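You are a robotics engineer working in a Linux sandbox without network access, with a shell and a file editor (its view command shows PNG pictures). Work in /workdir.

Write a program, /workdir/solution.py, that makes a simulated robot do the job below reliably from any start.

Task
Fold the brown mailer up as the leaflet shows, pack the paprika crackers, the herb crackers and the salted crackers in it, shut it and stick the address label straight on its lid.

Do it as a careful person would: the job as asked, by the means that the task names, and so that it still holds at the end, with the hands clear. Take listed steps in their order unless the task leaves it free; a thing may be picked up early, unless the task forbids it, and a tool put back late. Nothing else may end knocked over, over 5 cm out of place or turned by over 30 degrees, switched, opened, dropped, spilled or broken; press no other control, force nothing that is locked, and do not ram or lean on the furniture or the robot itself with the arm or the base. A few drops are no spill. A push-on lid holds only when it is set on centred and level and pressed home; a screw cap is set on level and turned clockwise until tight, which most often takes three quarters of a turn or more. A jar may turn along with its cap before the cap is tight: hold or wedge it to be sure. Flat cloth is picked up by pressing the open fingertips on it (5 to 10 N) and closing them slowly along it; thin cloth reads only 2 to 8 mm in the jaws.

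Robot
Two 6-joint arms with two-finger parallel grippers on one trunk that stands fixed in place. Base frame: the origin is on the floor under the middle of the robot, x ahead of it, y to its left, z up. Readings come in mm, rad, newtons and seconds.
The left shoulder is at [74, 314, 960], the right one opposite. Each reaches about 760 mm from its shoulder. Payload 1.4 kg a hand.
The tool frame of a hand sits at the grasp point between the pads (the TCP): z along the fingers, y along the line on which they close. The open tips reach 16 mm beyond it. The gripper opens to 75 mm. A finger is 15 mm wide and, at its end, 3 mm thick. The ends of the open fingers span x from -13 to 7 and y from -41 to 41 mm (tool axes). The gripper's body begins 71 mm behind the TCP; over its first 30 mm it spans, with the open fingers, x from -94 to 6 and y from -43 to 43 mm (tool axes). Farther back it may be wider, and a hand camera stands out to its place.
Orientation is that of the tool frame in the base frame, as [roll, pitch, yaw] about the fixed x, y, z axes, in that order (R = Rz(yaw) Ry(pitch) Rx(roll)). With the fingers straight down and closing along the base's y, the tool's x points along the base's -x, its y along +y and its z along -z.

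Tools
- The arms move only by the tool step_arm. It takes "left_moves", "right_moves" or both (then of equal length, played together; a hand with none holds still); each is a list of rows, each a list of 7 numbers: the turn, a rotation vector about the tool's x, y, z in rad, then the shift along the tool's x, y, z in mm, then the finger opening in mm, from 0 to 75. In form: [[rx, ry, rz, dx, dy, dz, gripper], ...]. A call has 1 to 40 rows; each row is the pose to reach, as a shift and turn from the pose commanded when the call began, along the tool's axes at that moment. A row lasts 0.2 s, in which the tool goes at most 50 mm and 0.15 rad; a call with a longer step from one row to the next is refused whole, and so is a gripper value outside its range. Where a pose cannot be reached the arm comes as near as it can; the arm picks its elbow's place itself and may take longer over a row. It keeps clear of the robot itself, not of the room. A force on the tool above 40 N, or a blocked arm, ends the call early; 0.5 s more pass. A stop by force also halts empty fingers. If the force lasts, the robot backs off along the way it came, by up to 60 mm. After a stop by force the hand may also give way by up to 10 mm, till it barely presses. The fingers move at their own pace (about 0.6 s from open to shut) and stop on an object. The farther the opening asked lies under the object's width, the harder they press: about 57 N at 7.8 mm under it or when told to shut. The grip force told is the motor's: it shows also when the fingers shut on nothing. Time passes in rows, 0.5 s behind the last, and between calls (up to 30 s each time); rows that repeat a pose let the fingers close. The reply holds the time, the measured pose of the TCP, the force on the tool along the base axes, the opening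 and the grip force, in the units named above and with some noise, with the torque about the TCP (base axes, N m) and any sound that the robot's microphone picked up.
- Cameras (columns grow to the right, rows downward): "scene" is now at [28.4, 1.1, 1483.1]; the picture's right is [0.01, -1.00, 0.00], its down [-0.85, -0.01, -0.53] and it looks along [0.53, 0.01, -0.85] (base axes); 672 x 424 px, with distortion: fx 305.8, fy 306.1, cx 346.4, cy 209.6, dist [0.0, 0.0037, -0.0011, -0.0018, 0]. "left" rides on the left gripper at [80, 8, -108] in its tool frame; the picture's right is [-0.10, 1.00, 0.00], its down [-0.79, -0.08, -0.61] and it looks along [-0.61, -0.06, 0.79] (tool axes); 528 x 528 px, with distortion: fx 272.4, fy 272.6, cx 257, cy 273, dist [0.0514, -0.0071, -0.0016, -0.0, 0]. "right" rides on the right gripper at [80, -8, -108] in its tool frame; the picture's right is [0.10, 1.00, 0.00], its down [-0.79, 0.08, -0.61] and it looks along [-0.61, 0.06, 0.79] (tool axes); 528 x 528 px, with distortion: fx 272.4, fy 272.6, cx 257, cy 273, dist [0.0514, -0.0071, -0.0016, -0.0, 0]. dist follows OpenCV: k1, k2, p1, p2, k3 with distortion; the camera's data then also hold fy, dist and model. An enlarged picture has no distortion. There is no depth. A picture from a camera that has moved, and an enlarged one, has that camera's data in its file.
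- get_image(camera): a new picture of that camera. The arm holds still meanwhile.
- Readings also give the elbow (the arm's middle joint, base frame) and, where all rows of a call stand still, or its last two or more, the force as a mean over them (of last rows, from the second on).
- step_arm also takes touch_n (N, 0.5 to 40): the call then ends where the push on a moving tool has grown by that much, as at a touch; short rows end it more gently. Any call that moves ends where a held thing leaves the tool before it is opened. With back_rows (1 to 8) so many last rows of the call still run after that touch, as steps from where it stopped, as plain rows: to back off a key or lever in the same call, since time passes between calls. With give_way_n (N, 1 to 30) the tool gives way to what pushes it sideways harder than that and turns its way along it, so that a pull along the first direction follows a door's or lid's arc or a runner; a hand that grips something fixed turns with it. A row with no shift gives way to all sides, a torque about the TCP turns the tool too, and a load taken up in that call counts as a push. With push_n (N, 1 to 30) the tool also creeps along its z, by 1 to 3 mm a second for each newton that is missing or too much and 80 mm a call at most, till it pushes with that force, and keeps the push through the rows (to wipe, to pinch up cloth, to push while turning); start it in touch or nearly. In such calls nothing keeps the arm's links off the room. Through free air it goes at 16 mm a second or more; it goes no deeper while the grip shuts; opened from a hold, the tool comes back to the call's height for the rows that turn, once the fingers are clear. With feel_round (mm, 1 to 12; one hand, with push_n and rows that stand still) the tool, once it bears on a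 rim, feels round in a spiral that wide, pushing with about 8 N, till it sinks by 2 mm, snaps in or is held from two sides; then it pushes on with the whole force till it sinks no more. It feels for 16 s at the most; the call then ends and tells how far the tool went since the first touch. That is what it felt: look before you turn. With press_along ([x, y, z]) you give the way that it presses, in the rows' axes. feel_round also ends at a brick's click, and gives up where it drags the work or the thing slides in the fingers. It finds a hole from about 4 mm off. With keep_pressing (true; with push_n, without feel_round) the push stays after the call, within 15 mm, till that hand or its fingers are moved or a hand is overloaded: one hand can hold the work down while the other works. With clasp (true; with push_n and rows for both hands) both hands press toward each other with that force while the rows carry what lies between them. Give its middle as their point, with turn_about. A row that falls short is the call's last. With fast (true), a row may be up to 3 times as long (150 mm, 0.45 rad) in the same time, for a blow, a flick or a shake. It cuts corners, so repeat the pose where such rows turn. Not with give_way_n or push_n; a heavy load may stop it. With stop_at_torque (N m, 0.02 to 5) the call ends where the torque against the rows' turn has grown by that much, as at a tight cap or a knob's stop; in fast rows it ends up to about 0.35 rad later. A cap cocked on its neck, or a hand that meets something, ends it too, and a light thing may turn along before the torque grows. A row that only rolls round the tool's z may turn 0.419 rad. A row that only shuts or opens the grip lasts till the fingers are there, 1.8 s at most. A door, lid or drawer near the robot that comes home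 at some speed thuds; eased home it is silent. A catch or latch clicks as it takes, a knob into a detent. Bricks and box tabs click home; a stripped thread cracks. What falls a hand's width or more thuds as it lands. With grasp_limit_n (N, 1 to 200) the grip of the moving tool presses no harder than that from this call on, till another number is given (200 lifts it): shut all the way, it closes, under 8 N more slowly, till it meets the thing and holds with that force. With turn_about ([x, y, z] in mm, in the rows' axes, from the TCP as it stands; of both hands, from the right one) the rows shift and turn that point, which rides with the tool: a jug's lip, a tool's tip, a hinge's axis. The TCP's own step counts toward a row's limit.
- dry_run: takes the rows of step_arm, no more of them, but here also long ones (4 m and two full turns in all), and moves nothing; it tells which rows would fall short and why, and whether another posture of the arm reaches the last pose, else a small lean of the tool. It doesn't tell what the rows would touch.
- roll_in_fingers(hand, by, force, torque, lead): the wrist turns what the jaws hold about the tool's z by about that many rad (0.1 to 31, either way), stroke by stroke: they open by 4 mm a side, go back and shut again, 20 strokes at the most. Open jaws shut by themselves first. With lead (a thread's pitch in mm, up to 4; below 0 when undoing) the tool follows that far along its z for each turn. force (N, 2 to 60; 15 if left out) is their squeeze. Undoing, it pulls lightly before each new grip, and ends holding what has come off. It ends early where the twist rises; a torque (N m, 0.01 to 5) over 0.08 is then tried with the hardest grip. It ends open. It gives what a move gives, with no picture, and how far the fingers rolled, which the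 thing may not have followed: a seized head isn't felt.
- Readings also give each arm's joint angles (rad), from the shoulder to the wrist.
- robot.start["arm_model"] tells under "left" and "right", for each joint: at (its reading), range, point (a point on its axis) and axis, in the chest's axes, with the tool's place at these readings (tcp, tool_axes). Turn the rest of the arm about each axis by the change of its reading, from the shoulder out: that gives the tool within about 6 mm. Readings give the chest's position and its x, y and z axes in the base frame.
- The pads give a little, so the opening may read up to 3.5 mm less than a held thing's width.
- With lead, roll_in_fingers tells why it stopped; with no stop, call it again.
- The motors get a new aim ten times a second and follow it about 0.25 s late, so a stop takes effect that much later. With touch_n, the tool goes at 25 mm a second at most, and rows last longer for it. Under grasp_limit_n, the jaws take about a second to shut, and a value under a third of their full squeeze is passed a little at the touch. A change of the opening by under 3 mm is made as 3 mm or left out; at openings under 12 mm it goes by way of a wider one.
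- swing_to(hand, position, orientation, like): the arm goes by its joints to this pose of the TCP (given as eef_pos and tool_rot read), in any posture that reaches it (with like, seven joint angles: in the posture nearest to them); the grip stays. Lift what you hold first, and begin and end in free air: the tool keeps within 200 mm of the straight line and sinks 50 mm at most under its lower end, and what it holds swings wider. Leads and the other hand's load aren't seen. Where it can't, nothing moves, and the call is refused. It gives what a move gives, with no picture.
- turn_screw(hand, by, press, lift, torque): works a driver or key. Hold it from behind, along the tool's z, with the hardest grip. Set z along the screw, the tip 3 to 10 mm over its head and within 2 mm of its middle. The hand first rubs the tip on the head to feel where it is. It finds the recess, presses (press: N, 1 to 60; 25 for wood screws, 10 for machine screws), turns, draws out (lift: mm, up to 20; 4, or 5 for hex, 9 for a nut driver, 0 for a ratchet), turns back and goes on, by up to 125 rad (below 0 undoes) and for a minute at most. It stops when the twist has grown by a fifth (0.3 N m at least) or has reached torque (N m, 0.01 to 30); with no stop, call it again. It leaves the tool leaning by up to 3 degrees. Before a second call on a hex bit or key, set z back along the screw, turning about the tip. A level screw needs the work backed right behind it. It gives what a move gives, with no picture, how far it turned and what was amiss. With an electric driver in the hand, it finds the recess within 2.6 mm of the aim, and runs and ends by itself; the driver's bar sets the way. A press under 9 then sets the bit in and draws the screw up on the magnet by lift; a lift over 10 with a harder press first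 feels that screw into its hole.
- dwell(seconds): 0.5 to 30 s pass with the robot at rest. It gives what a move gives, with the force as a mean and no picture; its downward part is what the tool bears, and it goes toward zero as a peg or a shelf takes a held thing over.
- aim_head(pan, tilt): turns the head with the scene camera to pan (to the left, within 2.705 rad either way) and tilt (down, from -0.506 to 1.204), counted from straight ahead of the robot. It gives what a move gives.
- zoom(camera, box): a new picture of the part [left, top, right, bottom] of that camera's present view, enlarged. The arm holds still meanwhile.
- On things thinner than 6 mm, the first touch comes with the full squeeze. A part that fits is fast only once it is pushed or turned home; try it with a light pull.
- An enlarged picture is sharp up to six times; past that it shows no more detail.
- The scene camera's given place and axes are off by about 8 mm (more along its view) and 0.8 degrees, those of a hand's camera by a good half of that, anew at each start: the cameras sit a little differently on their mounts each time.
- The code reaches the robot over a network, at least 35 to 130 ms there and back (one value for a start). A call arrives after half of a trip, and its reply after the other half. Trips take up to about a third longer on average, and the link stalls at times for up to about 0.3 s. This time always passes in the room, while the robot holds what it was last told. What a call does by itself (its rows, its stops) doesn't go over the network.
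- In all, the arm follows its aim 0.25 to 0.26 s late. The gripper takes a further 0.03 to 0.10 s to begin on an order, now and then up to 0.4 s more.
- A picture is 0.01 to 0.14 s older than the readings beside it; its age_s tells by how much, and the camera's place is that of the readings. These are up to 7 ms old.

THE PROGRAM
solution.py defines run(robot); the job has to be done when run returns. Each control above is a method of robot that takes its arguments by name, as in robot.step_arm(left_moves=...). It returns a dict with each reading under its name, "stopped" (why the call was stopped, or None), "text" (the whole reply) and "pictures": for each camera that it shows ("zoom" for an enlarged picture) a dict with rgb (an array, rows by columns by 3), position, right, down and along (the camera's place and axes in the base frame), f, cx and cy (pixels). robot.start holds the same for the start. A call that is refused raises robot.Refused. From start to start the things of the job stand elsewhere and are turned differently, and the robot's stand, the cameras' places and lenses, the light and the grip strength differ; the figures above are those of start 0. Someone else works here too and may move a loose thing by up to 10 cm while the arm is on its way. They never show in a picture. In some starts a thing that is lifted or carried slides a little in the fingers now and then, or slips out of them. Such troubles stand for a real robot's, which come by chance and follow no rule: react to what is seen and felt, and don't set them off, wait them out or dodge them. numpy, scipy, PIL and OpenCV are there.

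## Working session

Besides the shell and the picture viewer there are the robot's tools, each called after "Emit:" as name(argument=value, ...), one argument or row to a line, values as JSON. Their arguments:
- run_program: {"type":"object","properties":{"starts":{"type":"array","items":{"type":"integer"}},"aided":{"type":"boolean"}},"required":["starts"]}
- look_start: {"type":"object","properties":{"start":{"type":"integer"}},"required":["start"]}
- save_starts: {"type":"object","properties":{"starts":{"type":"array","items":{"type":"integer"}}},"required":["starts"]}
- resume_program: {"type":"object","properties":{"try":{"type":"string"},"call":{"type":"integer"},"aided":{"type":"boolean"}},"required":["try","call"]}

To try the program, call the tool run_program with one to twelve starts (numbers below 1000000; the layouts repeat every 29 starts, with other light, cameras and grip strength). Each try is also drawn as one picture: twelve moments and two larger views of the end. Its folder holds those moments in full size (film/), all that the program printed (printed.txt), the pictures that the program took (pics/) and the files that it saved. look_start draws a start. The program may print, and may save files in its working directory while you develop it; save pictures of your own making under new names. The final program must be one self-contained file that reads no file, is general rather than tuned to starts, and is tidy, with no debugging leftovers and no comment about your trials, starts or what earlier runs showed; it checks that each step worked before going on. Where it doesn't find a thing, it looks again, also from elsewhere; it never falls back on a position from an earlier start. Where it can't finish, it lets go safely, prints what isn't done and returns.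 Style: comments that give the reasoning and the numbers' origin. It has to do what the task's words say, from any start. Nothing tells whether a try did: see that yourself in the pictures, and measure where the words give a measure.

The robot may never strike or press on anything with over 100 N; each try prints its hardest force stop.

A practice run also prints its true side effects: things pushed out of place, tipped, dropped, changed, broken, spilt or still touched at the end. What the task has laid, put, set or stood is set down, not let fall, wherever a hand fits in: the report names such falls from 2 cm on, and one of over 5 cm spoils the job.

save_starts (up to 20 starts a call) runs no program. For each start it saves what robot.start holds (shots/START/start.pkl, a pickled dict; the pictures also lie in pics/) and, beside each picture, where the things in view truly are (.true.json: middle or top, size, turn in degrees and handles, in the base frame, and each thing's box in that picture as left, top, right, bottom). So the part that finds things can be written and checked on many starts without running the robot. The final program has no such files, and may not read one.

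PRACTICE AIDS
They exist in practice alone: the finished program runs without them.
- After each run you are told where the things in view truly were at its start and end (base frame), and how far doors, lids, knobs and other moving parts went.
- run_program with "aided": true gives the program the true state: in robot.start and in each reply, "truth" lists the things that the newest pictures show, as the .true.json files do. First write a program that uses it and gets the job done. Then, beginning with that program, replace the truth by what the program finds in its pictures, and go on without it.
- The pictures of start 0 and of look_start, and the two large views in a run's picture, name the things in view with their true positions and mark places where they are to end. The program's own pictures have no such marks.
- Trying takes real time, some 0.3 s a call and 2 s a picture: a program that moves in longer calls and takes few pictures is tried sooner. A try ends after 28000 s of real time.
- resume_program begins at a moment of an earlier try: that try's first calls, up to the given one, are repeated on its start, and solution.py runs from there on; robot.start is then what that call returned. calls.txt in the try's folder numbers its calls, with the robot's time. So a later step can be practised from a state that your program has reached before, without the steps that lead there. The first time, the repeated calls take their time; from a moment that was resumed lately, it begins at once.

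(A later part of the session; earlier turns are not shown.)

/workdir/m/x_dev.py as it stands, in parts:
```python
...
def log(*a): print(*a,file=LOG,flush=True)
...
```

Emit:
run_program(
  starts=[0,1,2,3,4,5,10,13],
  aided=true,
)

```text
start 0: the program ran to its end; ended at 407 s after 194 calls; force stops 0; side effects: none; picture: runs/083_start0/film.png
truly, at the start (base frame, mm): brown mailer middle [451.0, -2.0, 741.0], turned -77.0 degrees; paprika crackers middle [433.0, 319.0, 753.0], turned -85.0 degrees; brown mailer inside top [455.0, -1.0, 743.0], turned -77.0 degrees; herb crackers middle [508.0, 321.0, 753.0], turned -92.0 degrees; salted crackers middle [582.0, 324.0, 753.0], turned -86.0 degrees; address label middle [492.0, -350.0, 815.0], turned -90.0 degrees; brown mailer front wall middle [368.0, -22.0, 741.0], turned to 0.0 degrees (shut 90.0, open 0.0); brown mailer right front ear middle [397.0, -138.0, 741.0], turned to -0.0 degrees (shut 90.0, open 0.0); brown mailer left front ear middle [341.0, 95.0, 741.0], turned to -0.0 degrees (shut 90.0, open 0.0); brown mailer right outer wall middle [480.0, -126.0, 741.0], turned to -0.0 degrees (shut 90.0, open 0.0); brown mailer right wall top middle [488.0, -157.0, 741.0], turned to 0.0 degrees (shut 90.0, open 0.0); brown mailer right inner wall middle [495.0, -188.0, 741.0], turned to 0.0 degrees (shut 90.0, open 0.0); brown mailer left outer wall middle [421.0, 122.0, 741.0], turned to -0.0 degrees (shut 90.0, open 0.0); brown mailer left wall top middle [414.0, 154.0, 741.0], turned to 0.0 degrees (shut 90.0, open 0.0); order tray middle [508.0, 321.0, 746.0], turned -88.0 degrees; brown mailer back wall middle [534.0, 18.0, 741.0], turned to -0.0 degrees (shut 90.0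, open 0.0)
truly, at the end (base frame, mm): brown mailer middle [421.0, -26.0, 741.0], turned -144.0 degrees; paprika crackers middle [433.0, 319.0, 753.0], turned -85.0 degrees; brown mailer inside top [424.0, -29.0, 743.0], turned -144.0 degrees; herb crackers middle [508.0, 321.0, 753.0], turned -92.0 degrees; salted crackers middle [582.0, 324.0, 753.0], turned -86.0 degrees; address label middle [492.0, -350.0, 815.0], turned -90.0 degrees; brown mailer tuck flap middle [508.0, -145.0, 912.0], turned to 1.2 degrees (shut 90.0, open 0.0); brown mailer right lid wing middle [398.0, -177.0, 843.0], turned to 5.3 degrees (shut 90.0, open 0.0); label feeder middle [535.0, -350.0, 777.0], turned -90.0 degrees; order tray middle [508.0, 321.0, 746.0], turned -88.0 degrees; brown mailer lid middle [486.0, -115.0, 841.0], turned to 1.1 degrees (shut 90.0, open 0.0); brown mailer right back ear middle [368.0, -125.0, 777.0], turned to 74.5 degrees (shut 90.0, open 0.0); brown mailer right inner wall middle [272.0, -135.0, 776.0], turned to 0.9 degrees (shut 90.0, open 0.0); brown mailer right wall top middle [295.0, -117.0, 763.0], turned to 0.8 degrees (shut 90.0, open 0.0); brown mailer back wall middle [463.0, -83.0, 767.0], turned to 61.1 degrees (shut 90.0, open 0.0); brown mailer right outer wall middle [320.0, -100.0, 752.0], turned to 20.8 degrees (shut 90.0, open 0.0)
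truly, parts that move: brown mailer front wall turns from 90 (shut) to 0 (open) degrees: 0 at the start, -4.2 to 135.8 on the way, 78.4 at the end; brown mailer right front ear turns from 90 (shut) to 0 (open) degrees: -0 at the start, -1.7 to 146.7 on the way, 73.8 at the end; brown mailer left front ear turns from 90 (shut) to 0 (open) degrees: -0 at the start, -1.7 to 143.5 on the way, 79 at the end; brown mailer right outer wall turns from 90 (shut) to 0 (open) degrees: -0 at the start, -0 to 89.5 on the way, 20.8 at the end; brown mailer right wall top turns from 90 (shut) to 0 (open) degrees: 0 at the start, 0 to 8.4 on the way, 0.8 at the end; brown mailer right inner wall turns from 90 (shut) to 0 (open) degrees: 0 at the start, 0 to 7.5 on the way, 0.9 at the end; brown mailer left outer wall turns from 90 (shut) to 0 (open) degrees: -0 at the start, -1.5 to 91.6 on the way, 50.8 at the end; brown mailer left wall top turns from 90 (shut) to 0 (open) degrees: 0 at the start, -0.4 to 60.8 on the way, 16.9 at the end
roll the left side over: the left hand has not got what it should hold
roll the left side over: the tabs of the left side do not click
roll the left side over: the arm was stopped: stopped in row 10 (left hand): the arm was blocked; the commanded pose is now the measured one
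left: ['roll the left side over'] t 407 wall 1372

start 1: the program ran to its end; ended at 435 s after 200 calls; force stops 0; side effects: mailer lid is still touched; mailer left dust is still touched; mailer right side is still touched; mailer right roll is still touched; mailer right inner is still touched; picture: runs/083_start1/film.png
truly, at the start (base frame, mm): brown mailer middle [408.0, -48.0, 741.0], turned -93.0 degrees; paprika crackers middle [403.0, 325.0, 753.0], turned -85.0 degrees; brown mailer inside top [412.0, -48.0, 743.0], turned -93.0 degrees; herb crackers middle [478.0, 328.0, 753.0], turned -92.0 degrees; salted crackers middle [553.0, 331.0, 753.0], turned -86.0 degrees; address label middle [424.0, -404.0, 815.0], turned -94.0 degrees; brown mailer front wall middle [323.0, -44.0, 741.0], turned to 0.0 degrees (shut 90.0, open 0.0); brown mailer right front ear middle [319.0, -164.0, 741.0], turned to -0.0 degrees (shut 90.0, open 0.0); brown mailer right outer wall middle [402.0, -175.0, 741.0], turned to -0.0 degrees (shut 90.0, open 0.0); brown mailer right wall top middle [401.0, -208.0, 741.0], turned to 0.0 degrees (shut 90.0, open 0.0); brown mailer left inner wall middle [417.0, 144.0, 741.0], turned to 0.0 degrees (shut 90.0, open 0.0); brown mailer right inner wall middle [400.0, -239.0, 741.0], turned to 0.0 degrees (shut 90.0, open 0.0); brown mailer left wall top middle [415.0, 112.0, 741.0], turned to 0.0 degrees (shut 90.0, open 0.0); brown mailer left front ear middle [329.0, 76.0, 741.0], turned to -0.0 degrees (shut 90.0, open 0.0); brown mailer back wall middle [494.0, -52.0, 741.0], turned to -0.0 degrees (shut 90.0, open 0.0); brown mailer right back ear middle [487.0, -171.0, 741.0], turned to 0.0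 degrees (shut 90.0, open 0.0)
truly, at the end (base frame, mm): brown mailer middle [387.0, 19.0, 742.0], turned -61.0 degrees; paprika crackers middle [403.0, 325.0, 753.0], turned -85.0 degrees; brown mailer inside top [391.0, 21.0, 743.0], turned -61.0 degrees; herb crackers middle [478.0, 328.0, 753.0], turned -92.0 degrees; salted crackers middle [553.0, 331.0, 753.0], turned -86.0 degrees; brown mailer right inner wall middle [424.0, -49.0, 796.0], turned to 120.8 degrees (shut 90.0, open 0.0); brown mailer left lid wing middle [378.0, 137.0, 855.0], turned to 2.7 degrees (shut 90.0, open 0.0); brown mailer right front ear middle [398.0, -73.0, 770.0], turned to 110.8 degrees (shut 90.0, open 0.0); brown mailer right wall top middle [437.0, -72.0, 803.0], turned to -5.8 degrees (shut 90.0, open 0.0); brown mailer right outer wall middle [435.0, -69.0, 771.0], turned to 85.5 degrees (shut 90.0, open 0.0); brown mailer right back ear middle [460.0, -50.0, 769.0], turned to 89.3 degrees (shut 90.0, open 0.0); brown mailer lid middle [430.0, 43.0, 854.0], turned to 5.1 degrees (shut 90.0, open 0.0); brown mailer front wall middle [336.0, -9.0, 770.0], turned to 86.6 degrees (shut 90.0, open 0.0); brown mailer right lid wing middle [485.0, -51.0, 855.0], turned to -9.1 degrees (shut 90.0, open 0.0); brown mailer left back ear middle [367.0, 124.0, 769.0], turned to 73.8 degrees (shut 90.0, open 0.0); brown mailer tuck flap middle [422.0, 38.0, 934.0], turned to 1.1 degrees (shut 90.0, open 0.0)
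truly, parts that move: brown mailer front wall turns from 90 (shut) to 0 (open) degrees: 0 at the start, -3.3 to 145.8 on the way, 86.6 at the end; brown mailer right front ear turns from 90 (shut) to 0 (open) degrees: -0 at the start, -16.9 to 146.6 on the way, 110.8 at the end; brown mailer right outer wall turns from 90 (shut) to 0 (open) degrees: -0 at the start, -2 to 93.5 on the way, 85.5 at the end; brown mailer right wall top turns from 90 (shut) to 0 (open) degrees: 0 at the start, -5.8 to 75.2 on the way, -5.8 at the end; brown mailer left inner wall turns from 90 (shut) to 0 (open) degrees: 0 at the start, 0 to 8.1 on the way, 1.1 at the end; brown mailer right inner wall turns from 90 (shut) to 0 (open) degrees: 0 at the start, -2.4 to 120.8 on the way, 120.8 at the end; brown mailer left wall top turns from 90 (shut) to 0 (open) degrees: 0 at the start, 0 to 9 on the way, 1 at the end; brown mailer left front ear turns from 90 (shut) to 0 (open) degrees: -0 at the start, -16.8 to 146.3 on the way, 73.7 at the end
raise the front wall: the left hand has not got where it should be
roll the right side over: the arm was stopped: a pose is out of reach
backing off: the arm was stopped: a pose is out of reach
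roll the right side over: the tabs of the right side do not click
quit at roll the right side over: the right hand has not got what it should hold t 435 wall 1532

start 2: the program ran to its end; ended at 436 s after 196 calls; force stops 0; side effects: none; picture: runs/083_start2/film.png
truly, at the start (base frame, mm): brown mailer middle [477.0, 116.0, 741.0], turned -82.0 degrees; paprika crackers middle [440.0, 447.0, 753.0], turned -80.0 degrees; brown mailer inside top [481.0, 117.0, 743.0], turned -82.0 degrees; herb crackers middle [515.0, 456.0, 753.0], turned -87.0 degrees; salted crackers middle [589.0, 466.0, 753.0], turned -81.0 degrees; address label middle [420.0, -218.0, 815.0], turned -96.0 degrees; brown mailer right front ear middle [411.0, -15.0, 741.0], turned to -0.0 degrees (shut 90.0, open 0.0); brown mailer front wall middle [393.0, 103.0, 741.0], turned to 0.0 degrees (shut 90.0, open 0.0); brown mailer right outer wall middle [496.0, -10.0, 741.0], turned to -0.0 degrees (shut 90.0, open 0.0); brown mailer right wall top middle [500.0, -42.0, 741.0], turned to 0.0 degrees (shut 90.0, open 0.0); brown mailer right inner wall middle [505.0, -74.0, 741.0], turned to 0.0 degrees (shut 90.0, open 0.0); brown mailer left front ear middle [376.0, 222.0, 741.0], turned to -0.0 degrees (shut 90.0, open 0.0); label feeder middle [462.0, -223.0, 777.0], turned -96.0 degrees; brown mailer right back ear middle [578.0, 10.0, 741.0], turned to 0.0 degrees (shut 90.0, open 0.0); brown mailer left outer wall middle [458.0, 242.0, 741.0], turned to -0.0 degrees (shut 90.0, open 0.0); brown mailer back wall middle [562.0, 128.0, 741.0], turned to -0.0 degrees (shut 90.0, open 0.0)
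truly, at the end (base frame, mm): brown mailer middle [404.0, 97.0, 741.0], turned -126.0 degrees; paprika crackers middle [440.0, 447.0, 753.0], turned -80.0 degrees; brown mailer inside top [407.0, 94.0, 743.0], turned -126.0 degrees; herb crackers middle [515.0, 456.0, 753.0], turned -87.0 degrees; salted crackers middle [589.0, 466.0, 753.0], turned -81.0 degrees; address label middle [420.0, -218.0, 815.0], turned -96.0 degrees; brown mailer left inner wall middle [473.0, 194.0, 814.0], turned to 66.7 degrees (shut 90.0, open 0.0); brown mailer left wall top middle [483.0, 208.0, 790.0], turned to 14.0 degrees (shut 90.0, open 0.0); label feeder middle [462.0, -223.0, 777.0], turned -96.0 degrees; brown mailer left front ear middle [431.0, 201.0, 774.0], turned to 77.1 degrees (shut 90.0, open 0.0); order tray middle [515.0, 456.0, 746.0], turned -83.0 degrees; brown mailer left outer wall middle [472.0, 192.0, 764.0], turned to 50.6 degrees (shut 90.0, open 0.0); brown mailer left lid wing middle [557.0, 120.0, 842.0], turned to -7.8 degrees (shut 90.0, open 0.0); brown mailer left back ear middle [501.0, 150.0, 777.0], turned to 78.3 degrees (shut 90.0, open 0.0); brown mailer front wall middle [353.0, 133.0, 770.0], turned to 78.1 degrees (shut 90.0, open 0.0); brown mailer right lid wing middle [426.0, -52.0, 845.0], turned to 9.7 degrees (shut 90.0, open 0.0)
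truly, parts that move: brown mailer right front ear turns from 90 (shut) to 0 (open) degrees: -0 at the start, -12.2 to 143.9 on the way, 71.9 at the end; brown mailer front wall turns from 90 (shut) to 0 (open) degrees: 0 at the start, -4.3 to 143.7 on the way, 78.1 at the end; brown mailer right outer wall turns from 90 (shut) to 0 (open) degrees: -0 at the start, -0 to 84.6 on the way, 26.7 at the end; brown mailer right wall top turns from 90 (shut) to 0 (open) degrees: 0 at the start, -0.1 to 11.6 on the way, 5.6 at the end; brown mailer right inner wall turns from 90 (shut) to 0 (open) degrees: 0 at the start, 0 to 7.3 on the way, 1.1 at the end; brown mailer left front ear turns from 90 (shut) to 0 (open) degrees: -0 at the start, -12.2 to 146.3 on the way, 77.1 at the end; brown mailer right back ear turns from 90 (shut) to 0 (open) degrees: 0 at the start, -1 to 152.3 on the way, 76.8 at the end; brown mailer left outer wall turns from 90 (shut) to 0 (open) degrees: -0 at the start, -1.5 to 91.7 on the way, 50.6 at the end
roll the left side over: the left hand has not got what it should hold
roll the left side over: the left hand has not got what it should hold
roll the left side over: the left hand has not got what it should hold
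left: ['roll the left side over'] t 436 wall 1502

start 3: the program ran to its end; ended at 511 s after 247 calls; force stops 1, the hardest at 40 N; side effects: mailer lid is still touched; picture: runs/083_start3/film.png
truly, at the start (base frame, mm): brown mailer middle [434.0, -57.0, 741.0], turned -86.0 degrees; paprika crackers middle [390.0, 270.0, 753.0], turned -87.0 degrees; brown mailer inside top [438.0, -57.0, 743.0], turned -86.0 degrees; herb crackers middle [465.0, 270.0, 753.0], turned -94.0 degrees; salted crackers middle [540.0, 270.0, 753.0], turned -88.0 degrees; address label middle [426.0, -414.0, 815.0], turned -91.0 degrees; brown mailer left inner wall middle [421.0, 134.0, 741.0], turned to 0.0 degrees (shut 90.0, open 0.0); brown mailer left wall top middle [423.0, 102.0, 741.0], turned to 0.0 degrees (shut 90.0, open 0.0); brown mailer left front ear middle [342.0, 57.0, 741.0], turned to -0.0 degrees (shut 90.0, open 0.0); order tray middle [465.0, 270.0, 746.0], turned -90.0 degrees; brown mailer left outer wall middle [425.0, 70.0, 741.0], turned to -0.0 degrees (shut 90.0, open 0.0); brown mailer front wall middle [349.0, -63.0, 741.0], turned to 0.0 degrees (shut 90.0, open 0.0); brown mailer left back ear middle [510.0, 68.0, 741.0], turned to 0.0 degrees (shut 90.0, open 0.0); brown mailer right front ear middle [358.0, -183.0, 741.0], turned to -0.0 degrees (shut 90.0, open 0.0); brown mailer right outer wall middle [442.0, -185.0, 741.0], turned to -0.0 degrees (shut 90.0, open 0.0); brown mailer right wall top middle [444.0, -217.0, 741.0], turned to 0.0 degrees (shut 90.0, open 0.0)
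truly, at the end (base frame, mm): brown mailer middle [419.0, 370.0, 915.0], turned 17.0 degrees; paprika crackers middle [390.0, 270.0, 753.0], turned -87.0 degrees; brown mailer inside top [419.0, 373.0, 919.0], turned 17.0 degrees; herb crackers middle [465.0, 270.0, 753.0], turned -94.0 degrees; salted crackers middle [540.0, 270.0, 753.0], turned -88.0 degrees; address label middle [426.0, -414.0, 815.0], turned -91.0 degrees; brown mailer left lid wing middle [339.0, 367.0, 1083.0], turned to 8.3 degrees (shut 90.0, open 0.0); brown mailer lid middle [439.0, 402.0, 1061.0], turned to 0.0 degrees (shut 90.0, open 0.0); brown mailer tuck flap middle [458.0, 394.0, 1139.0], turned to 1.1 degrees (shut 90.0, open 0.0); brown mailer left back ear middle [331.0, 358.0, 995.0], turned to 75.2 degrees (shut 90.0, open 0.0); brown mailer back wall middle [420.0, 410.0, 980.0], turned to 57.4 degrees (shut 90.0, open 0.0); brown mailer right lid wing middle [540.0, 437.0, 1041.0], turned to -9.1 degrees (shut 90.0, open 0.0); brown mailer left outer wall middle [305.0, 327.0, 947.0], turned to 21.0 degrees (shut 90.0, open 0.0); brown mailer left wall top middle [280.0, 312.0, 961.0], turned to 0.6 degrees (shut 90.0, open 0.0); brown mailer left front ear middle [338.0, 293.0, 933.0], turned to 73.4 degrees (shut 90.0, open 0.0); brown mailer left inner wall middle [257.0, 296.0, 976.0], turned to 0.8 degrees (shut 90.0, open 0.0)
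truly, parts that move: brown mailer left inner wall turns from 90 (shut) to 0 (open) degrees: 0 at the start, 0 to 8.5 on the way, 0.8 at the end; brown mailer left wall top turns from 90 (shut) to 0 (open) degrees: 0 at the start, 0 to 9.5 on the way, 0.6 at the end; brown mailer left front ear turns from 90 (shut) to 0 (open) degrees: -0 at the start, -14.3 to 146.3 on the way, 73.4 at the end; brown mailer left outer wall turns from 90 (shut) to 0 (open) degrees: -0 at the start, -0 to 88.3 on the way, 21 at the end; brown mailer front wall turns from 90 (shut) to 0 (open) degrees: 0 at the start, -3.7 to 145.1 on the way, 86.3 at the end; brown mailer left back ear turns from 90 (shut) to 0 (open) degrees: 0 at the start, -1.3 to 150.3 on the way, 75.2 at the end; brown mailer right front ear turns from 90 (shut) to 0 (open) degrees: -0 at the start, -14.3 to 148.3 on the way, 78.5 at the end; brown mailer right outer wall turns from 90 (shut) to 0 (open) degrees: -0 at the start, -1.5 to 91.8 on the way, 51.7 at the end
roll the right side over: the tabs of the right side do not click
roll the right side over: the right hand has not got what it should hold
roll the right side over: the right hand has not got what it should hold
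left: ['roll the right side over'] t 511 wall 1660

start 4: the program ran to its end; ended at 411 s after 210 calls; force stops 0; side effects: none; picture: runs/083_start4/film.png
truly, at the start (base frame, mm): brown mailer middle [426.0, 41.0, 741.0], turned -101.0 degrees; paprika crackers middle [432.0, 415.0, 753.0], turned -94.0 degrees; brown mailer inside top [430.0, 40.0, 743.0], turned -101.0 degrees; herb crackers middle [506.0, 406.0, 753.0], turned -101.0 degrees; salted crackers middle [581.0, 396.0, 753.0], turned -95.0 degrees; address label middle [426.0, -313.0, 815.0], turned -87.0 degrees; label feeder middle [469.0, -310.0, 777.0], turned -87.0 degrees; order tray middle [506.0, 406.0, 746.0], turned -97.0 degrees; brown mailer left inner wall middle [463.0, 229.0, 741.0], turned to 0.0 degrees (shut 90.0, open 0.0); brown mailer left front ear middle [367.0, 175.0, 741.0], turned to -0.0 degrees (shut 90.0, open 0.0); brown mailer left wall top middle [457.0, 198.0, 741.0], turned to 0.0 degrees (shut 90.0, open 0.0); brown mailer left outer wall middle [451.0, 166.0, 741.0], turned to -0.0 degrees (shut 90.0, open 0.0); brown mailer right inner wall middle [390.0, -147.0, 741.0], turned to 0.0 degrees (shut 90.0, open 0.0); brown mailer left back ear middle [532.0, 142.0, 741.0], turned to 0.0 degrees (shut 90.0, open 0.0); brown mailer front wall middle [343.0, 57.0, 741.0], turned to 0.0 degrees (shut 90.0, open 0.0); brown mailer right wall top middle [396.0, -116.0, 741.0], turned to 0.0 degrees (shut 90.0, open 0.0)
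truly, at the end (base frame, mm): brown mailer middle [412.0, 541.0, 795.0], turned -145.0 degrees; brown mailer inside top [414.0, 537.0, 793.0], turned -145.0 degrees; herb crackers middle [506.0, 406.0, 753.0], turned -101.0 degrees; salted crackers middle [581.0, 396.0, 753.0], turned -95.0 degrees; address label middle [426.0, -313.0, 815.0], turned -87.0 degrees; brown mailer right front ear middle [332.0, 488.0, 857.0], turned to 73.0 degrees (shut 90.0, open 0.0); brown mailer right inner wall middle [293.0, 411.0, 847.0], turned to 0.1 degrees (shut 90.0, open 0.0); brown mailer right wall top middle [306.0, 436.0, 832.0], turned to -0.1 degrees (shut 90.0, open 0.0); brown mailer front wall middle [405.0, 562.0, 861.0], turned to 75.3 degrees (shut 90.0, open 0.0); brown mailer right outer wall middle [320.0, 462.0, 818.0], turned to 33.5 degrees (shut 90.0, open 0.0); brown mailer right back ear middle [364.0, 432.0, 791.0], turned to 74.8 degrees (shut 90.0, open 0.0); brown mailer right lid wing middle [408.0, 355.0, 785.0], turned to 9.1 degrees (shut 90.0, open 0.0); label feeder middle [469.0, -310.0, 777.0], turned -87.0 degrees; brown mailer lid middle [496.0, 417.0, 771.0], turned to -0.9 degrees (shut 90.0, open 0.0); brown mailer tuck flap middle [542.0, 352.0, 783.0], turned to -0.0 degrees (shut 90.0, open 0.0); brown mailer left inner wall middle [536.0, 568.0, 828.0], turned to 70.4 degrees (shut 90.0, open 0.0)
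truly, parts that move: brown mailer left inner wall turns from 90 (shut) to 0 (open) degrees: 0 at the start, 0 to 121.9 on the way, 70.4 at the end; brown mailer left front ear turns from 90 (shut) to 0 (open) degrees: -0 at the start, -14.1 to 145.8 on the way, 89.9 at the end; brown mailer left wall top turns from 90 (shut) to 0 (open) degrees: 0 at the start, -0.1 to 58.9 on the way, 58.9 at the end; brown mailer left outer wall turns from 90 (shut) to 0 (open) degrees: -0 at the start, -2.2 to 90.5 on the way, 90.4 at the end; brown mailer right inner wall turns from 90 (shut) to 0 (open) degrees: 0 at the start, 0 to 8.2 on the way, 0.1 at the end; brown mailer left back ear turns from 90 (shut) to 0 (open) degrees: 0 at the start, 0 to 153.3 on the way, 89.9 at the end; brown mailer front wall turns from 90 (shut) to 0 (open) degrees: 0 at the start, -4.3 to 144.8 on the way, 75.3 at the end; brown mailer right wall top turns from 90 (shut) to 0 (open) degrees: 0 at the start, -0.1 to 9.1 on the way, -0.1 at the end
roll the left side over: the arm was stopped: a pose is out of reach
roll the left side over: the left hand has not got what it should hold
roll the left side over: a pose is out of reach
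left: ['roll the left side over'] t 411 wall 1298

start 5: the program ran to its end; ended at 248 s after 114 calls; force stops 0; side effects: none; picture: runs/083_start5/film.png
truly, at the start (base frame, mm): brown mailer middle [450.0, -120.0, 741.0], turned -90.0 degrees; paprika crackers middle [415.0, 313.0, 753.0], turned -174.0 degrees; brown mailer inside top [454.0, -120.0, 743.0], turned -90.0 degrees; herb crackers middle [419.0, 238.0, 753.0], turned 179.0 degrees; salted crackers middle [422.0, 163.0, 753.0], turned -175.0 degrees; address label middle [442.0, -450.0, 815.0], turned -90.0 degrees; brown mailer right front ear middle [366.0, -240.0, 741.0], turned to -0.0 degrees (shut 90.0, open 0.0); brown mailer front wall middle [365.0, -120.0, 741.0], turned to 0.0 degrees (shut 90.0, open 0.0); brown mailer right outer wall middle [450.0, -248.0, 741.0], turned to -0.0 degrees (shut 90.0, open 0.0); brown mailer right wall top middle [450.0, -280.0, 741.0], turned to 0.0 degrees (shut 90.0, open 0.0); brown mailer right inner wall middle [450.0, -312.0, 741.0], turned to 0.0 degrees (shut 90.0, open 0.0); brown mailer left front ear middle [366.0, 0.0, 741.0], turned to -0.0 degrees (shut 90.0, open 0.0); brown mailer right back ear middle [534.0, -240.0, 741.0], turned to 0.0 degrees (shut 90.0, open 0.0); brown mailer back wall middle [536.0, -120.0, 741.0], turned to -0.0 degrees (shut 90.0, open 0.0); brown mailer left outer wall middle [450.0, 8.0, 741.0], turned to -0.0 degrees (shut 90.0, open 0.0); brown mailer left wall top middle [450.0, 40.0, 741.0], turned to 0.0 degrees (shut 90.0, open 0.0)
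truly, at the end (base frame, mm): brown mailer middle [441.0, -140.0, 764.0], turned -85.0 degrees; paprika crackers middle [419.0, 313.0, 753.0], turned -174.0 degrees; brown mailer inside top [445.0, -139.0, 764.0], turned -85.0 degrees; herb crackers middle [423.0, 238.0, 753.0], turned 179.0 degrees; salted crackers middle [427.0, 163.0, 753.0], turned -175.0 degrees; address label middle [442.0, -450.0, 815.0], turned -90.0 degrees; brown mailer right front ear middle [405.0, -263.0, 814.0], turned to -3.2 degrees (shut 90.0, open 0.0); label feeder middle [485.0, -450.0, 777.0], turned -90.0 degrees; brown mailer right inner wall middle [458.0, -331.0, 765.0], turned to 0.6 degrees (shut 90.0, open 0.0); brown mailer right wall top middle [455.0, -299.0, 764.0], turned to 0.0 degrees (shut 90.0, open 0.0); brown mailer right outer wall middle [452.0, -267.0, 764.0], turned to 0.1 degrees (shut 90.0, open 0.0); order tray middle [423.0, 238.0, 746.0], turned -177.0 degrees; brown mailer front wall middle [396.0, -144.0, 814.0], turned to 80.8 degrees (shut 90.0, open 0.0); brown mailer right back ear middle [531.0, -252.0, 742.0], turned to 0.9 degrees (shut 90.0, open 0.0)
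truly, parts that move: brown mailer right front ear turns from 90 (shut) to 0 (open) degrees: -0 at the start, -16 to 1.5 on the way, -3.2 at the end; brown mailer front wall turns from 90 (shut) to 0 (open) degrees: 0 at the start, -4.1 to 145.3 on the way, 80.8 at the end; brown mailer right outer wall turns from 90 (shut) to 0 (open) degrees: -0 at the start, -0.2 to 3.6 on the way, 0.1 at the end; brown mailer right wall top turns from 90 (shut) to 0 (open) degrees: 0 at the start, -1.4 to 1.4 on the way, 0 at the end; brown mailer right inner wall turns from 90 (shut) to 0 (open) degrees: 0 at the start, 0 to 1.3 on the way, 0.6 at the end; brown mailer left front ear turns from 90 (shut) to 0 (open) degrees: -0 at the start, -15.8 to 142.1 on the way, 71.2 at the end; brown mailer right back ear turns from 90 (shut) to 0 (open) degrees: 0 at the start, 0 to 1.4 on the way, 0.9 at the end; brown mailer back wall turns from 90 (shut) to 0 (open) degrees: -0 at the start, -1.8 to 38.6 on the way, 23.3 at the end
raise the front wall: the left hand has not got what it should hold
raise the front wall: the right hand has not got where it should be
left: ['fold the left ears in'] t 248 wall 753

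start 10: the program ran to its end; ended at 355 s after 184 calls; force stops 1, the hardest at 40 N; side effects: none; picture: runs/083_start10/film.png
truly, at the start (base frame, mm): brown mailer middle [350.0, -6.0, 741.0], turned -86.0 degrees; paprika crackers middle [340.0, 320.0, 753.0], turned -87.0 degrees; brown mailer inside top [354.0, -6.0, 743.0], turned -86.0 degrees; herb crackers middle [415.0, 320.0, 753.0], turned -94.0 degrees; salted crackers middle [490.0, 320.0, 753.0], turned -88.0 degrees; address label middle [378.0, -371.0, 815.0], turned -82.0 degrees; brown mailer front wall middle [265.0, -13.0, 741.0], turned to 0.0 degrees (shut 90.0, open 0.0); brown mailer right front ear middle [275.0, -132.0, 741.0], turned to -0.0 degrees (shut 90.0, open 0.0); brown mailer right outer wall middle [360.0, -133.0, 741.0], turned to -0.0 degrees (shut 90.0, open 0.0); brown mailer left front ear middle [257.0, 107.0, 741.0], turned to -0.0 degrees (shut 90.0, open 0.0); brown mailer left outer wall middle [340.0, 121.0, 741.0], turned to -0.0 degrees (shut 90.0, open 0.0); brown mailer right wall top middle [363.0, -166.0, 741.0], turned to 0.0 degrees (shut 90.0, open 0.0); brown mailer back wall middle [436.0, 0.0, 741.0], turned to -0.0 degrees (shut 90.0, open 0.0); brown mailer left inner wall middle [335.0, 185.0, 741.0], turned to 0.0 degrees (shut 90.0, open 0.0); brown mailer right inner wall middle [365.0, -197.0, 741.0], turned to 0.0 degrees (shut 90.0, open 0.0); brown mailer right back ear middle [443.0, -119.0, 741.0], turned to 0.0 degrees (shut 90.0, open 0.0)
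truly, at the end (base frame, mm): brown mailer middle [438.0, -7.0, 741.0], turned -80.0 degrees; paprika crackers middle [340.0, 320.0, 753.0], turned -87.0 degrees; brown mailer inside top [442.0, -7.0, 743.0], turned -80.0 degrees; herb crackers middle [415.0, 320.0, 753.0], turned -94.0 degrees; salted crackers middle [490.0, 320.0, 753.0], turned -88.0 degrees; address label middle [378.0, -371.0, 815.0], turned -82.0 degrees; label feeder middle [421.0, -365.0, 777.0], turned -82.0 degrees; order tray middle [415.0, 320.0, 746.0], turned -90.0 degrees; brown mailer right inner wall middle [470.0, -191.0, 765.0], turned to 1.5 degrees (shut 90.0, open 0.0); brown mailer left lid wing middle [539.0, 120.0, 835.0], turned to 12.3 degrees (shut 90.0, open 0.0); brown mailer left inner wall middle [405.0, 181.0, 744.0], turned to 1.1 degrees (shut 90.0, open 0.0); brown mailer right wall top middle [465.0, -164.0, 749.0], turned to 22.3 degrees (shut 90.0, open 0.0); brown mailer right front ear middle [417.0, -115.0, 773.0], turned to 72.5 degrees (shut 90.0, open 0.0); brown mailer left wall top middle [410.0, 150.0, 742.0], turned to 1.2 degrees (shut 90.0, open 0.0); brown mailer left back ear middle [473.0, 103.0, 778.0], turned to 73.2 degrees (shut 90.0, open 0.0); brown mailer left front ear middle [382.0, 87.0, 773.0], turned to 73.2 degrees (shut 90.0, open 0.0)
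truly, parts that move: brown mailer front wall turns from 90 (shut) to 0 (open) degrees: 0 at the start, -3.7 to 135.5 on the way, 78.6 at the end; brown mailer right front ear turns from 90 (shut) to 0 (open) degrees: -0 at the start, -1.4 to 144.1 on the way, 72.5 at the end; brown mailer right outer wall turns from 90 (shut) to 0 (open) degrees: -0 at the start, -1.4 to 17.1 on the way, 5.8 at the end; brown mailer left front ear turns from 90 (shut) to 0 (open) degrees: -0 at the start, -1.4 to 146.4 on the way, 73.2 at the end; brown mailer left outer wall turns from 90 (shut) to 0 (open) degrees: -0 at the start, -0 to 8.5 on the way, 0.6 at the end; brown mailer right wall top turns from 90 (shut) to 0 (open) degrees: 0 at the start, 0 to 22.9 on the way, 22.3 at the end; brown mailer back wall turns from 90 (shut) to 0 (open) degrees: -0 at the start, -0.8 to 60.9 on the way, 52.8 at the end; brown mailer left inner wall turns from 90 (shut) to 0 (open) degrees: 0 at the start, 0 to 1.1 on the way, 1.1 at the end
raise the front wall: the left hand has not got where it should be
raise the right side: the arm was stopped: a pose is out of reach
raise the right side: the arm was stopped: stopped in row 3 (right hand): the force on the tool passed its limit at 40 N (the readings are from after the stop); the commanded pose is now the measured one
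left: ['raise the right side'] t 354 wall 1053

start 13: the program ran to its end; ended at 530 s after 260 calls; force stops 0; side effects: mailer lid is still touched; mailer left dust is still touched; mailer right roll is still touched; mailer right inner is still touched; picture: runs/083_start13/film.png
truly, at the start (base frame, mm): brown mailer middle [455.0, -81.0, 741.0], turned -96.0 degrees; paprika crackers middle [448.0, 245.0, 753.0], turned -90.0 degrees; brown mailer inside top [459.0, -82.0, 743.0], turned -96.0 degrees; herb crackers middle [523.0, 241.0, 753.0], turned -97.0 degrees; salted crackers middle [598.0, 237.0, 753.0], turned -91.0 degrees; address label middle [481.0, -458.0, 815.0], turned -88.0 degrees; brown mailer right front ear middle [360.0, -192.0, 741.0], turned to -0.0 degrees (shut 90.0, open 0.0); brown mailer right outer wall middle [443.0, -208.0, 741.0], turned to -0.0 degrees (shut 90.0, open 0.0); brown mailer right wall top middle [440.0, -240.0, 741.0], turned to 0.0 degrees (shut 90.0, open 0.0); brown mailer front wall middle [370.0, -73.0, 741.0], turned to 0.0 degrees (shut 90.0, open 0.0); brown mailer right inner wall middle [437.0, -272.0, 741.0], turned to 0.0 degrees (shut 90.0, open 0.0); brown mailer right back ear middle [527.0, -209.0, 741.0], turned to 0.0 degrees (shut 90.0, open 0.0); brown mailer back wall middle [541.0, -89.0, 741.0], turned to -0.0 degrees (shut 90.0, open 0.0); brown mailer left front ear middle [383.0, 46.0, 741.0], turned to -0.0 degrees (shut 90.0, open 0.0); brown mailer left outer wall middle [468.0, 46.0, 741.0], turned to -0.0 degrees (shut 90.0, open 0.0); brown mailer right lid wing middle [614.0, -205.0, 741.0], turned to 0.0 degrees (shut 90.0, open 0.0)
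truly, at the end (base frame, mm): brown mailer middle [424.0, -66.0, 741.0], turned -69.0 degrees; paprika crackers middle [446.0, 251.0, 753.0], turned -88.0 degrees; brown mailer inside top [428.0, -64.0, 743.0], turned -69.0 degrees; herb crackers middle [521.0, 250.0, 753.0], turned -95.0 degrees; address label middle [481.0, -458.0, 815.0], turned -88.0 degrees; brown mailer right inner wall middle [461.0, -161.0, 802.0], turned to 87.0 degrees (shut 90.0, open 0.0); brown mailer left lid wing middle [433.0, 54.0, 855.0], turned to 2.6 degrees (shut 90.0, open 0.0); brown mailer right front ear middle [422.0, -173.0, 775.0], turned to 78.8 degrees (shut 90.0, open 0.0); brown mailer right outer wall middle [465.0, -172.0, 766.0], turned to 57.4 degrees (shut 90.0, open 0.0); brown mailer right wall top middle [471.0, -187.0, 794.0], turned to 25.3 degrees (shut 90.0, open 0.0); brown mailer right back ear middle [489.0, -144.0, 770.0], turned to 86.1 degrees (shut 90.0, open 0.0); brown mailer lid middle [473.0, -47.0, 854.0], turned to 8.0 degrees (shut 90.0, open 0.0); brown mailer left back ear middle [419.0, 41.0, 770.0], turned to 74.3 degrees (shut 90.0, open 0.0); brown mailer right lid wing middle [522.0, -140.0, 856.0], turned to -35.6 degrees (shut 90.0, open 0.0); brown mailer tuck flap middle [464.0, -50.0, 934.0], turned to 0.8 degrees (shut 90.0, open 0.0); brown mailer front wall middle [364.0, -89.0, 769.0], turned to 73.5 degrees (shut 90.0, open 0.0)
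truly, parts that move: brown mailer right front ear turns from 90 (shut) to 0 (open) degrees: -0 at the start, -12.9 to 144.3 on the way, 78.8 at the end; brown mailer right outer wall turns from 90 (shut) to 0 (open) degrees: -0 at the start, -0 to 90.4 on the way, 57.4 at the end; brown mailer right wall top turns from 90 (shut) to 0 (open) degrees: 0 at the start, -0.4 to 54.6 on the way, 25.3 at the end; brown mailer front wall turns from 90 (shut) to 0 (open) degrees: 0 at the start, -4.6 to 144.1 on the way, 73.5 at the end; brown mailer right inner wall turns from 90 (shut) to 0 (open) degrees: 0 at the start, 0 to 117.8 on the way, 87 at the end; brown mailer right back ear turns from 90 (shut) to 0 (open) degrees: 0 at the start, -0.4 to 148 on the way, 86.1 at the end; brown mailer back wall turns from 90 (shut) to 0 (open) degrees: -0 at the start, -1.5 to 92.4 on the way, 51.4 at the end; brown mailer left front ear turns from 90 (shut) to 0 (open) degrees: -0 at the start, -12.9 to 146 on the way, 73.7 at the end
raise the front wall: the left hand has not got what it should hold
roll the right side over: the right hand has not got what it should hold
roll the right side over: the right hand has not got what it should hold
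quit at roll the right side over: the right hand has not got what it should hold t 530 wall 1839
```

```bash
cd /workdir; cat lg.sh; cat > seg.sh <<'E'
# seg.sh folder from-pattern [lines]
awk -v p="$2" -v n=${3:-30} 'index($0,p)&&!f{f=1} f&&c++<n' runs/$1/log.txt | cut -c1-230
E
bash seg.sh 083_start0 "VARIANT" 1; grep -n "overfold_front" runs/083_start0/log.txt | head -1; for s in 0 1 10; do echo "--- $s"; bash seg.sh 083_start$s overfold_front 12; done
```

```text
for d in $(ls -dt runs/* | head -${1:-1} | sort); do echo $d; grep -v ^route $d/log.txt | cut -c1-220; tail -3 $d/printed.txt | cut -c1-200; done; date
VARIANT 0
52:48 89s flatten_front/overfold_front x10 L(-40,60,26) e(2,0,-2) F(-2,0,3) w2.2 F=122 off(6,2,0) tilt 0  
--- 0
48 89s flatten_front/overfold_front x10 L(-40,60,26) e(2,0,-2) F(-2,0,3) w2.2 F=122 off(6,2,0) tilt 0  
49 LOOK FLATTEN/flatten_front place err [6.  1.9 0.1] B 61>55 unseen T rbe ro rt ri rw
50 92s flatten_front/move x9 R(-51,-42,85) e(-1,-2,0) F(-2,-1,-1) w0.0 off(0,0,0) tilt 0  
51 93s FLATTEN/flatten_front x3 R(-51,-42,50) e(0,-1,-1) F(0,-1,0) w0.0   
52 94s FLATTEN/flatten_front x4 R(-51,-42,40) e(2,-1,2) F(-2,-1,8) w0.0   
53 97s flatten_front/let_go x7 L(-12,104,75) e(0,0,0) F(-2,1,-1) w26.2 F=125  
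54 100s FLATTEN/flatten_front x14 R(-21,-42,7) e(-5,-10,-8) F(-2,0,11) w0.0 F=135 lfe=-1 B=53 off(34,0,5) tilt 0  
55 104s FLATTEN/flatten_front x16 R(-90,-42,90) e(-1,0,0) F(0,-1,1) w0.0 F=78 off(53,16,11) tilt 0  
56 108s park/move x17 L(6,431,339) e(-1,0,1) F(0,1,0) w26.2   
57 110s park/move x10 R(0,-345,337) e(1,-1,6) F(1,0,1) w0.0   
58 LOOK FLATTEN/flatten_front place err [53.  16.1 11. ] F 92>78 unseen L T lfe lbe lo rbe
===== fold the right ears in call 58 t 110 wall 351 [449.  -26.8  11.1]
--- 1
48 92s flatten_front/overfold_front x10 R(-40,-60,26) e(2,-1,-1) F(-1,0,3) w2.2 F=123 off(5,-5,0) tilt 0  
49 LOOK FLATTEN/flatten_front place err [ 4.9 -5.2  0.3]  unseen T lbe lo lt li lw
50 95s flatten_front/move x12 L(-51,42,85) e(3,-3,2) F(1,-1,0) w0.0 off(0,0,0) tilt 0  
51 96s FLATTEN/flatten_front x3 L(-51,42,50) e(-2,1,-1) F(0,0,0) w0.0   
52 98s FLATTEN/flatten_front x4 L(-51,42,40) e(1,1,0) F(-1,0,7) w0.0   
53 100s flatten_front/let_go x7 R(-12,-101,75) e(0,-1,-2) F(0,0,-1) w26.2   
54 103s FLATTEN/flatten_front x14 L(-21,42,7) e(-6,12,-9) F(-1,1,12) w0.0 F=134 rfe=0 off(31,0,-8) tilt 0  
TROUBLE raise the front wall the left hand has not got where it should be
56 106s recover/let_go x9 L(-21,61,64) e(-1,-1,0) F(0,0,-2) w24.0 F=78 off(56,-1,-16) tilt 0  
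57 108s recover/let_go x6 R(14,-138,114) e(-1,0,-1) F(-2,0,-1) w50.2   
58 111s park/move x11 L(72,427,339) e(0,1,4) F(1,-1,0) w24.0   
59 115s park/move x17 R(49,-352,338) e(-2,-1,-1) F(0,0,0) w50.2   
--- 10
97 168s flatten_front/overfold_front x10 R(-40,-60,26) e(9,2,5) F(0,0,6) w2.4 F=121 off(10,2,0) tilt 1  
98 LOOK FLATTEN/flatten_front place err [ 9.6  2.5 -0.5] B 61>53 unseen T lbe lo lt li lw
99 171s flatten_front/move x12 L(-51,42,85) e(-1,0,-1) F(-1,0,1) w0.0 off(-1,0,0) tilt 1  
100 172s FLATTEN/flatten_front x3 L(-51,42,50) e(-2,0,-1) F(0,0,0) w0.0   
101 173s FLATTEN/flatten_front x4 L(-51,42,40) e(2,0,3) F(1,0,8) w0.0   
102 176s flatten_front/let_go x7 R(-16,-108,75) e(-2,-2,-3) F(-1,0,0) w25.5 F=127 rfe=0  
103 179s FLATTEN/flatten_front x14 L(-21,42,7) e(-7,11,-8) F(-2,0,11) w0.0 F=135 off(32,1,-6) tilt 0  
TROUBLE raise the front wall the left hand has not got where it should be
105 182s recover/let_go x8 L(-21,61,64) e(-1,1,0) F(0,0,-1) w24.0 F=78 off(55,3,-14) tilt 0  
106 184s recover/let_go x6 R(11,-145,114) e(0,-1,-1) F(-1,0,0) w49.5   
107 186s park/move x11 L(114,403,339) e(0,2,3) F(0,-1,0) w24.0   
108 191s park/move x18 R(48,-368,341) e(-1,0,1) F(0,1,-1) w49.5   
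```

```bash
cd /workdir; for s in 2 4 5; do echo "--- $s"; bash seg.sh 083_start$s overfold_front 7; done; echo; bash seg.sh 083_start5 "raise the front" 16
```

```text
--- 2
48 96s flatten_solo/overfold_front x14 L(-33,60,20) e(1,-1,3) F(0,1,3) w2.2 rfe=-3 F=138 lfe=-3 off(5,-2,1) tilt 3  
49 97s FLATTEN/flatten_solo x3 L(-31,60,16) e(6,-6,2) F(-3,2,10) w2.5 rfe=-12 F=143 lfe=-12 off(10,-6,2) tilt 4  
50 100s FLATTEN/flatten_solo x15 L(-4,60,5) e(-7,4,-4) F(-5,-1,13) w33.1 rfe=-1 F=83 lfe=-1 off(34,-3,-1) tilt 0  
51 104s FLATTEN/flatten_solo x12 L(-37,97,69) e(0,1,-1) F(0,-1,0) w50.4 F=76 off(39,-1,-2) tilt 0  
52 106s park/move x10 L(229,290,337) e(0,2,1) F(0,0,0) w50.4   
53 LOOK FLATTEN/flatten_solo place err [25.9 28.8 -1.7] F 92>76 B 62>52 unseen rfe rbe ro rt ri rw
===== raise the front wall call 53 t 106 wall 356 [505.9  59.7  48.3]
--- 4
97 170s flatten_solo/overfold_front x14 L(-33,60,20) e(1,0,2) F(-1,2,5) w2.2 lfe=-3 F=139 rfe=-3 off(3,0,1) tilt 2  
98 171s FLATTEN/flatten_solo x3 L(-31,60,16) e(5,-5,2) F(-2,2,11) w2.5 lfe=-14 F=144 B=49 rfe=-14 off(7,-4,1) tilt 2  
99 174s FLATTEN/flatten_solo x15 L(-4,60,5) e(-4,5,-4) F(-5,2,16) w34.9 lfe=-2 F=85 rfe=-2 off(31,0,-1) tilt 0  
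100 177s FLATTEN/flatten_solo x12 L(-37,97,69) e(0,1,1) F(0,-1,0) w49.9 F=77 off(35,2,-2) tilt 0  
101 180s park/move x10 L(230,233,343) e(0,2,1) F(0,1,-2) w49.9   
102 LOOK FLATTEN/flatten_solo place err [21.  27.8 -2.2] F 92>77 B 61>51 unseen lfe rfe rbe ro rt ri rw
===== raise the front wall call 102 t 180 wall 515 [461.   90.   47.8]
--- 5
56 112s flatten_front/overfold_front x10 R(-40,-60,26) e(-3,0,-1) F(-1,0,2) w2.1 F=115 off(8,9,1) tilt 8  
57 LOOK FLATTEN/flatten_front place err [8.5 8.4 1.5] F 122>115 unseen L T lbe lt li lw
58 116s flatten_front/move x13 L(-51,42,85) e(0,0,2) F(-3,3,0) w0.0 off(0,0,0) tilt 8  
59 117s FLATTEN/flatten_front x3 L(-51,42,50) e(1,-4,5) F(2,-1,2) w0.0 F=118 off(1,-3,0) tilt 5  
60 118s FLATTEN/flatten_front x4 L(-51,42,40) e(5,-4,3) F(0,0,6) w0.0 F=122 off(3,-6,1) tilt 2  
61 121s flatten_front/let_go x7 R(-17,-115,75) e(1,0,0) F(-1,0,1) w26.1 off(6,-4,0) tilt 0  
62 124s FLATTEN/flatten_front x14 L(-21,42,7) e(-4,10,-9) F(-1,0,13) w0.0 F=136 B=26 off(36,1,-5) tilt 0  

===== raise the front wall call 37 t 65 wall 199 [ 313.7 -143.3    0.5]
38 66s take/move x1 L(98,154,127) e(3,-1,-2) F(0,1,1) w36.1 off(0,0,0) tilt 0  
39 68s raise_front/take x7 L(108,99,103) e(3,0,-2) F(-2,1,0) w0.0 B=24  
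TROUBLE raise the front wall the left hand has not got what it should hold
41 71s recover/let_go x7 L(98,154,127) e(3,1,-2) F(0,-1,-1) w24.1   
42 73s recover/let_go x6 R(22,-212,108) e(0,0,2) F(0,0,-1) w75.0   
43 76s park/move x12 L(100,530,336) e(5,2,-4) F(0,0,0) w24.1   
44 79s park/move x15 R(78,-246,343) e(0,0,3) F(-1,-1,-1) w75.0   
45 LOOK _run_code/recover place err [0. 0. 0.] B 61>24 unseen lfe lbe lo lt li lw
===== raise the front wall call 45 t 79 wall 226 [ 313.7 -143.3    0.5]
46 82s take/move x12 L(165,154,77) e(2,-1,-1) F(-2,-1,0) w36.0   
47 85s raise_front/take x7 L(159,99,52) e(1,-2,-2) F(-2,1,1) w2.1 lw=20  
carry left [ 313.7 -143.3    0.5] -> [ 400.  -123.3   20. ]
48 88s carry/carry x9 L(159,99,52) e(-2,0,-4) F(2,-1,-1) w2.1 off(-9,1,-2) tilt 3  
49 92s raise_front/lift_front x14 L(168,98,-22) e(16,-9,51) F(-4,6,13) w2.1 B=28 lw=17 off(17,-1,-5) tilt 38 papri(111,416,13|-9,0) herb(96,342,13|-16,0) salte(81,269,13|-10,0) order(96,342,6|-12,0)  
50 96s take/move x17 R(-87,-97,125) e(-1,2,-1) F(-1,0,0) w56.0   
```

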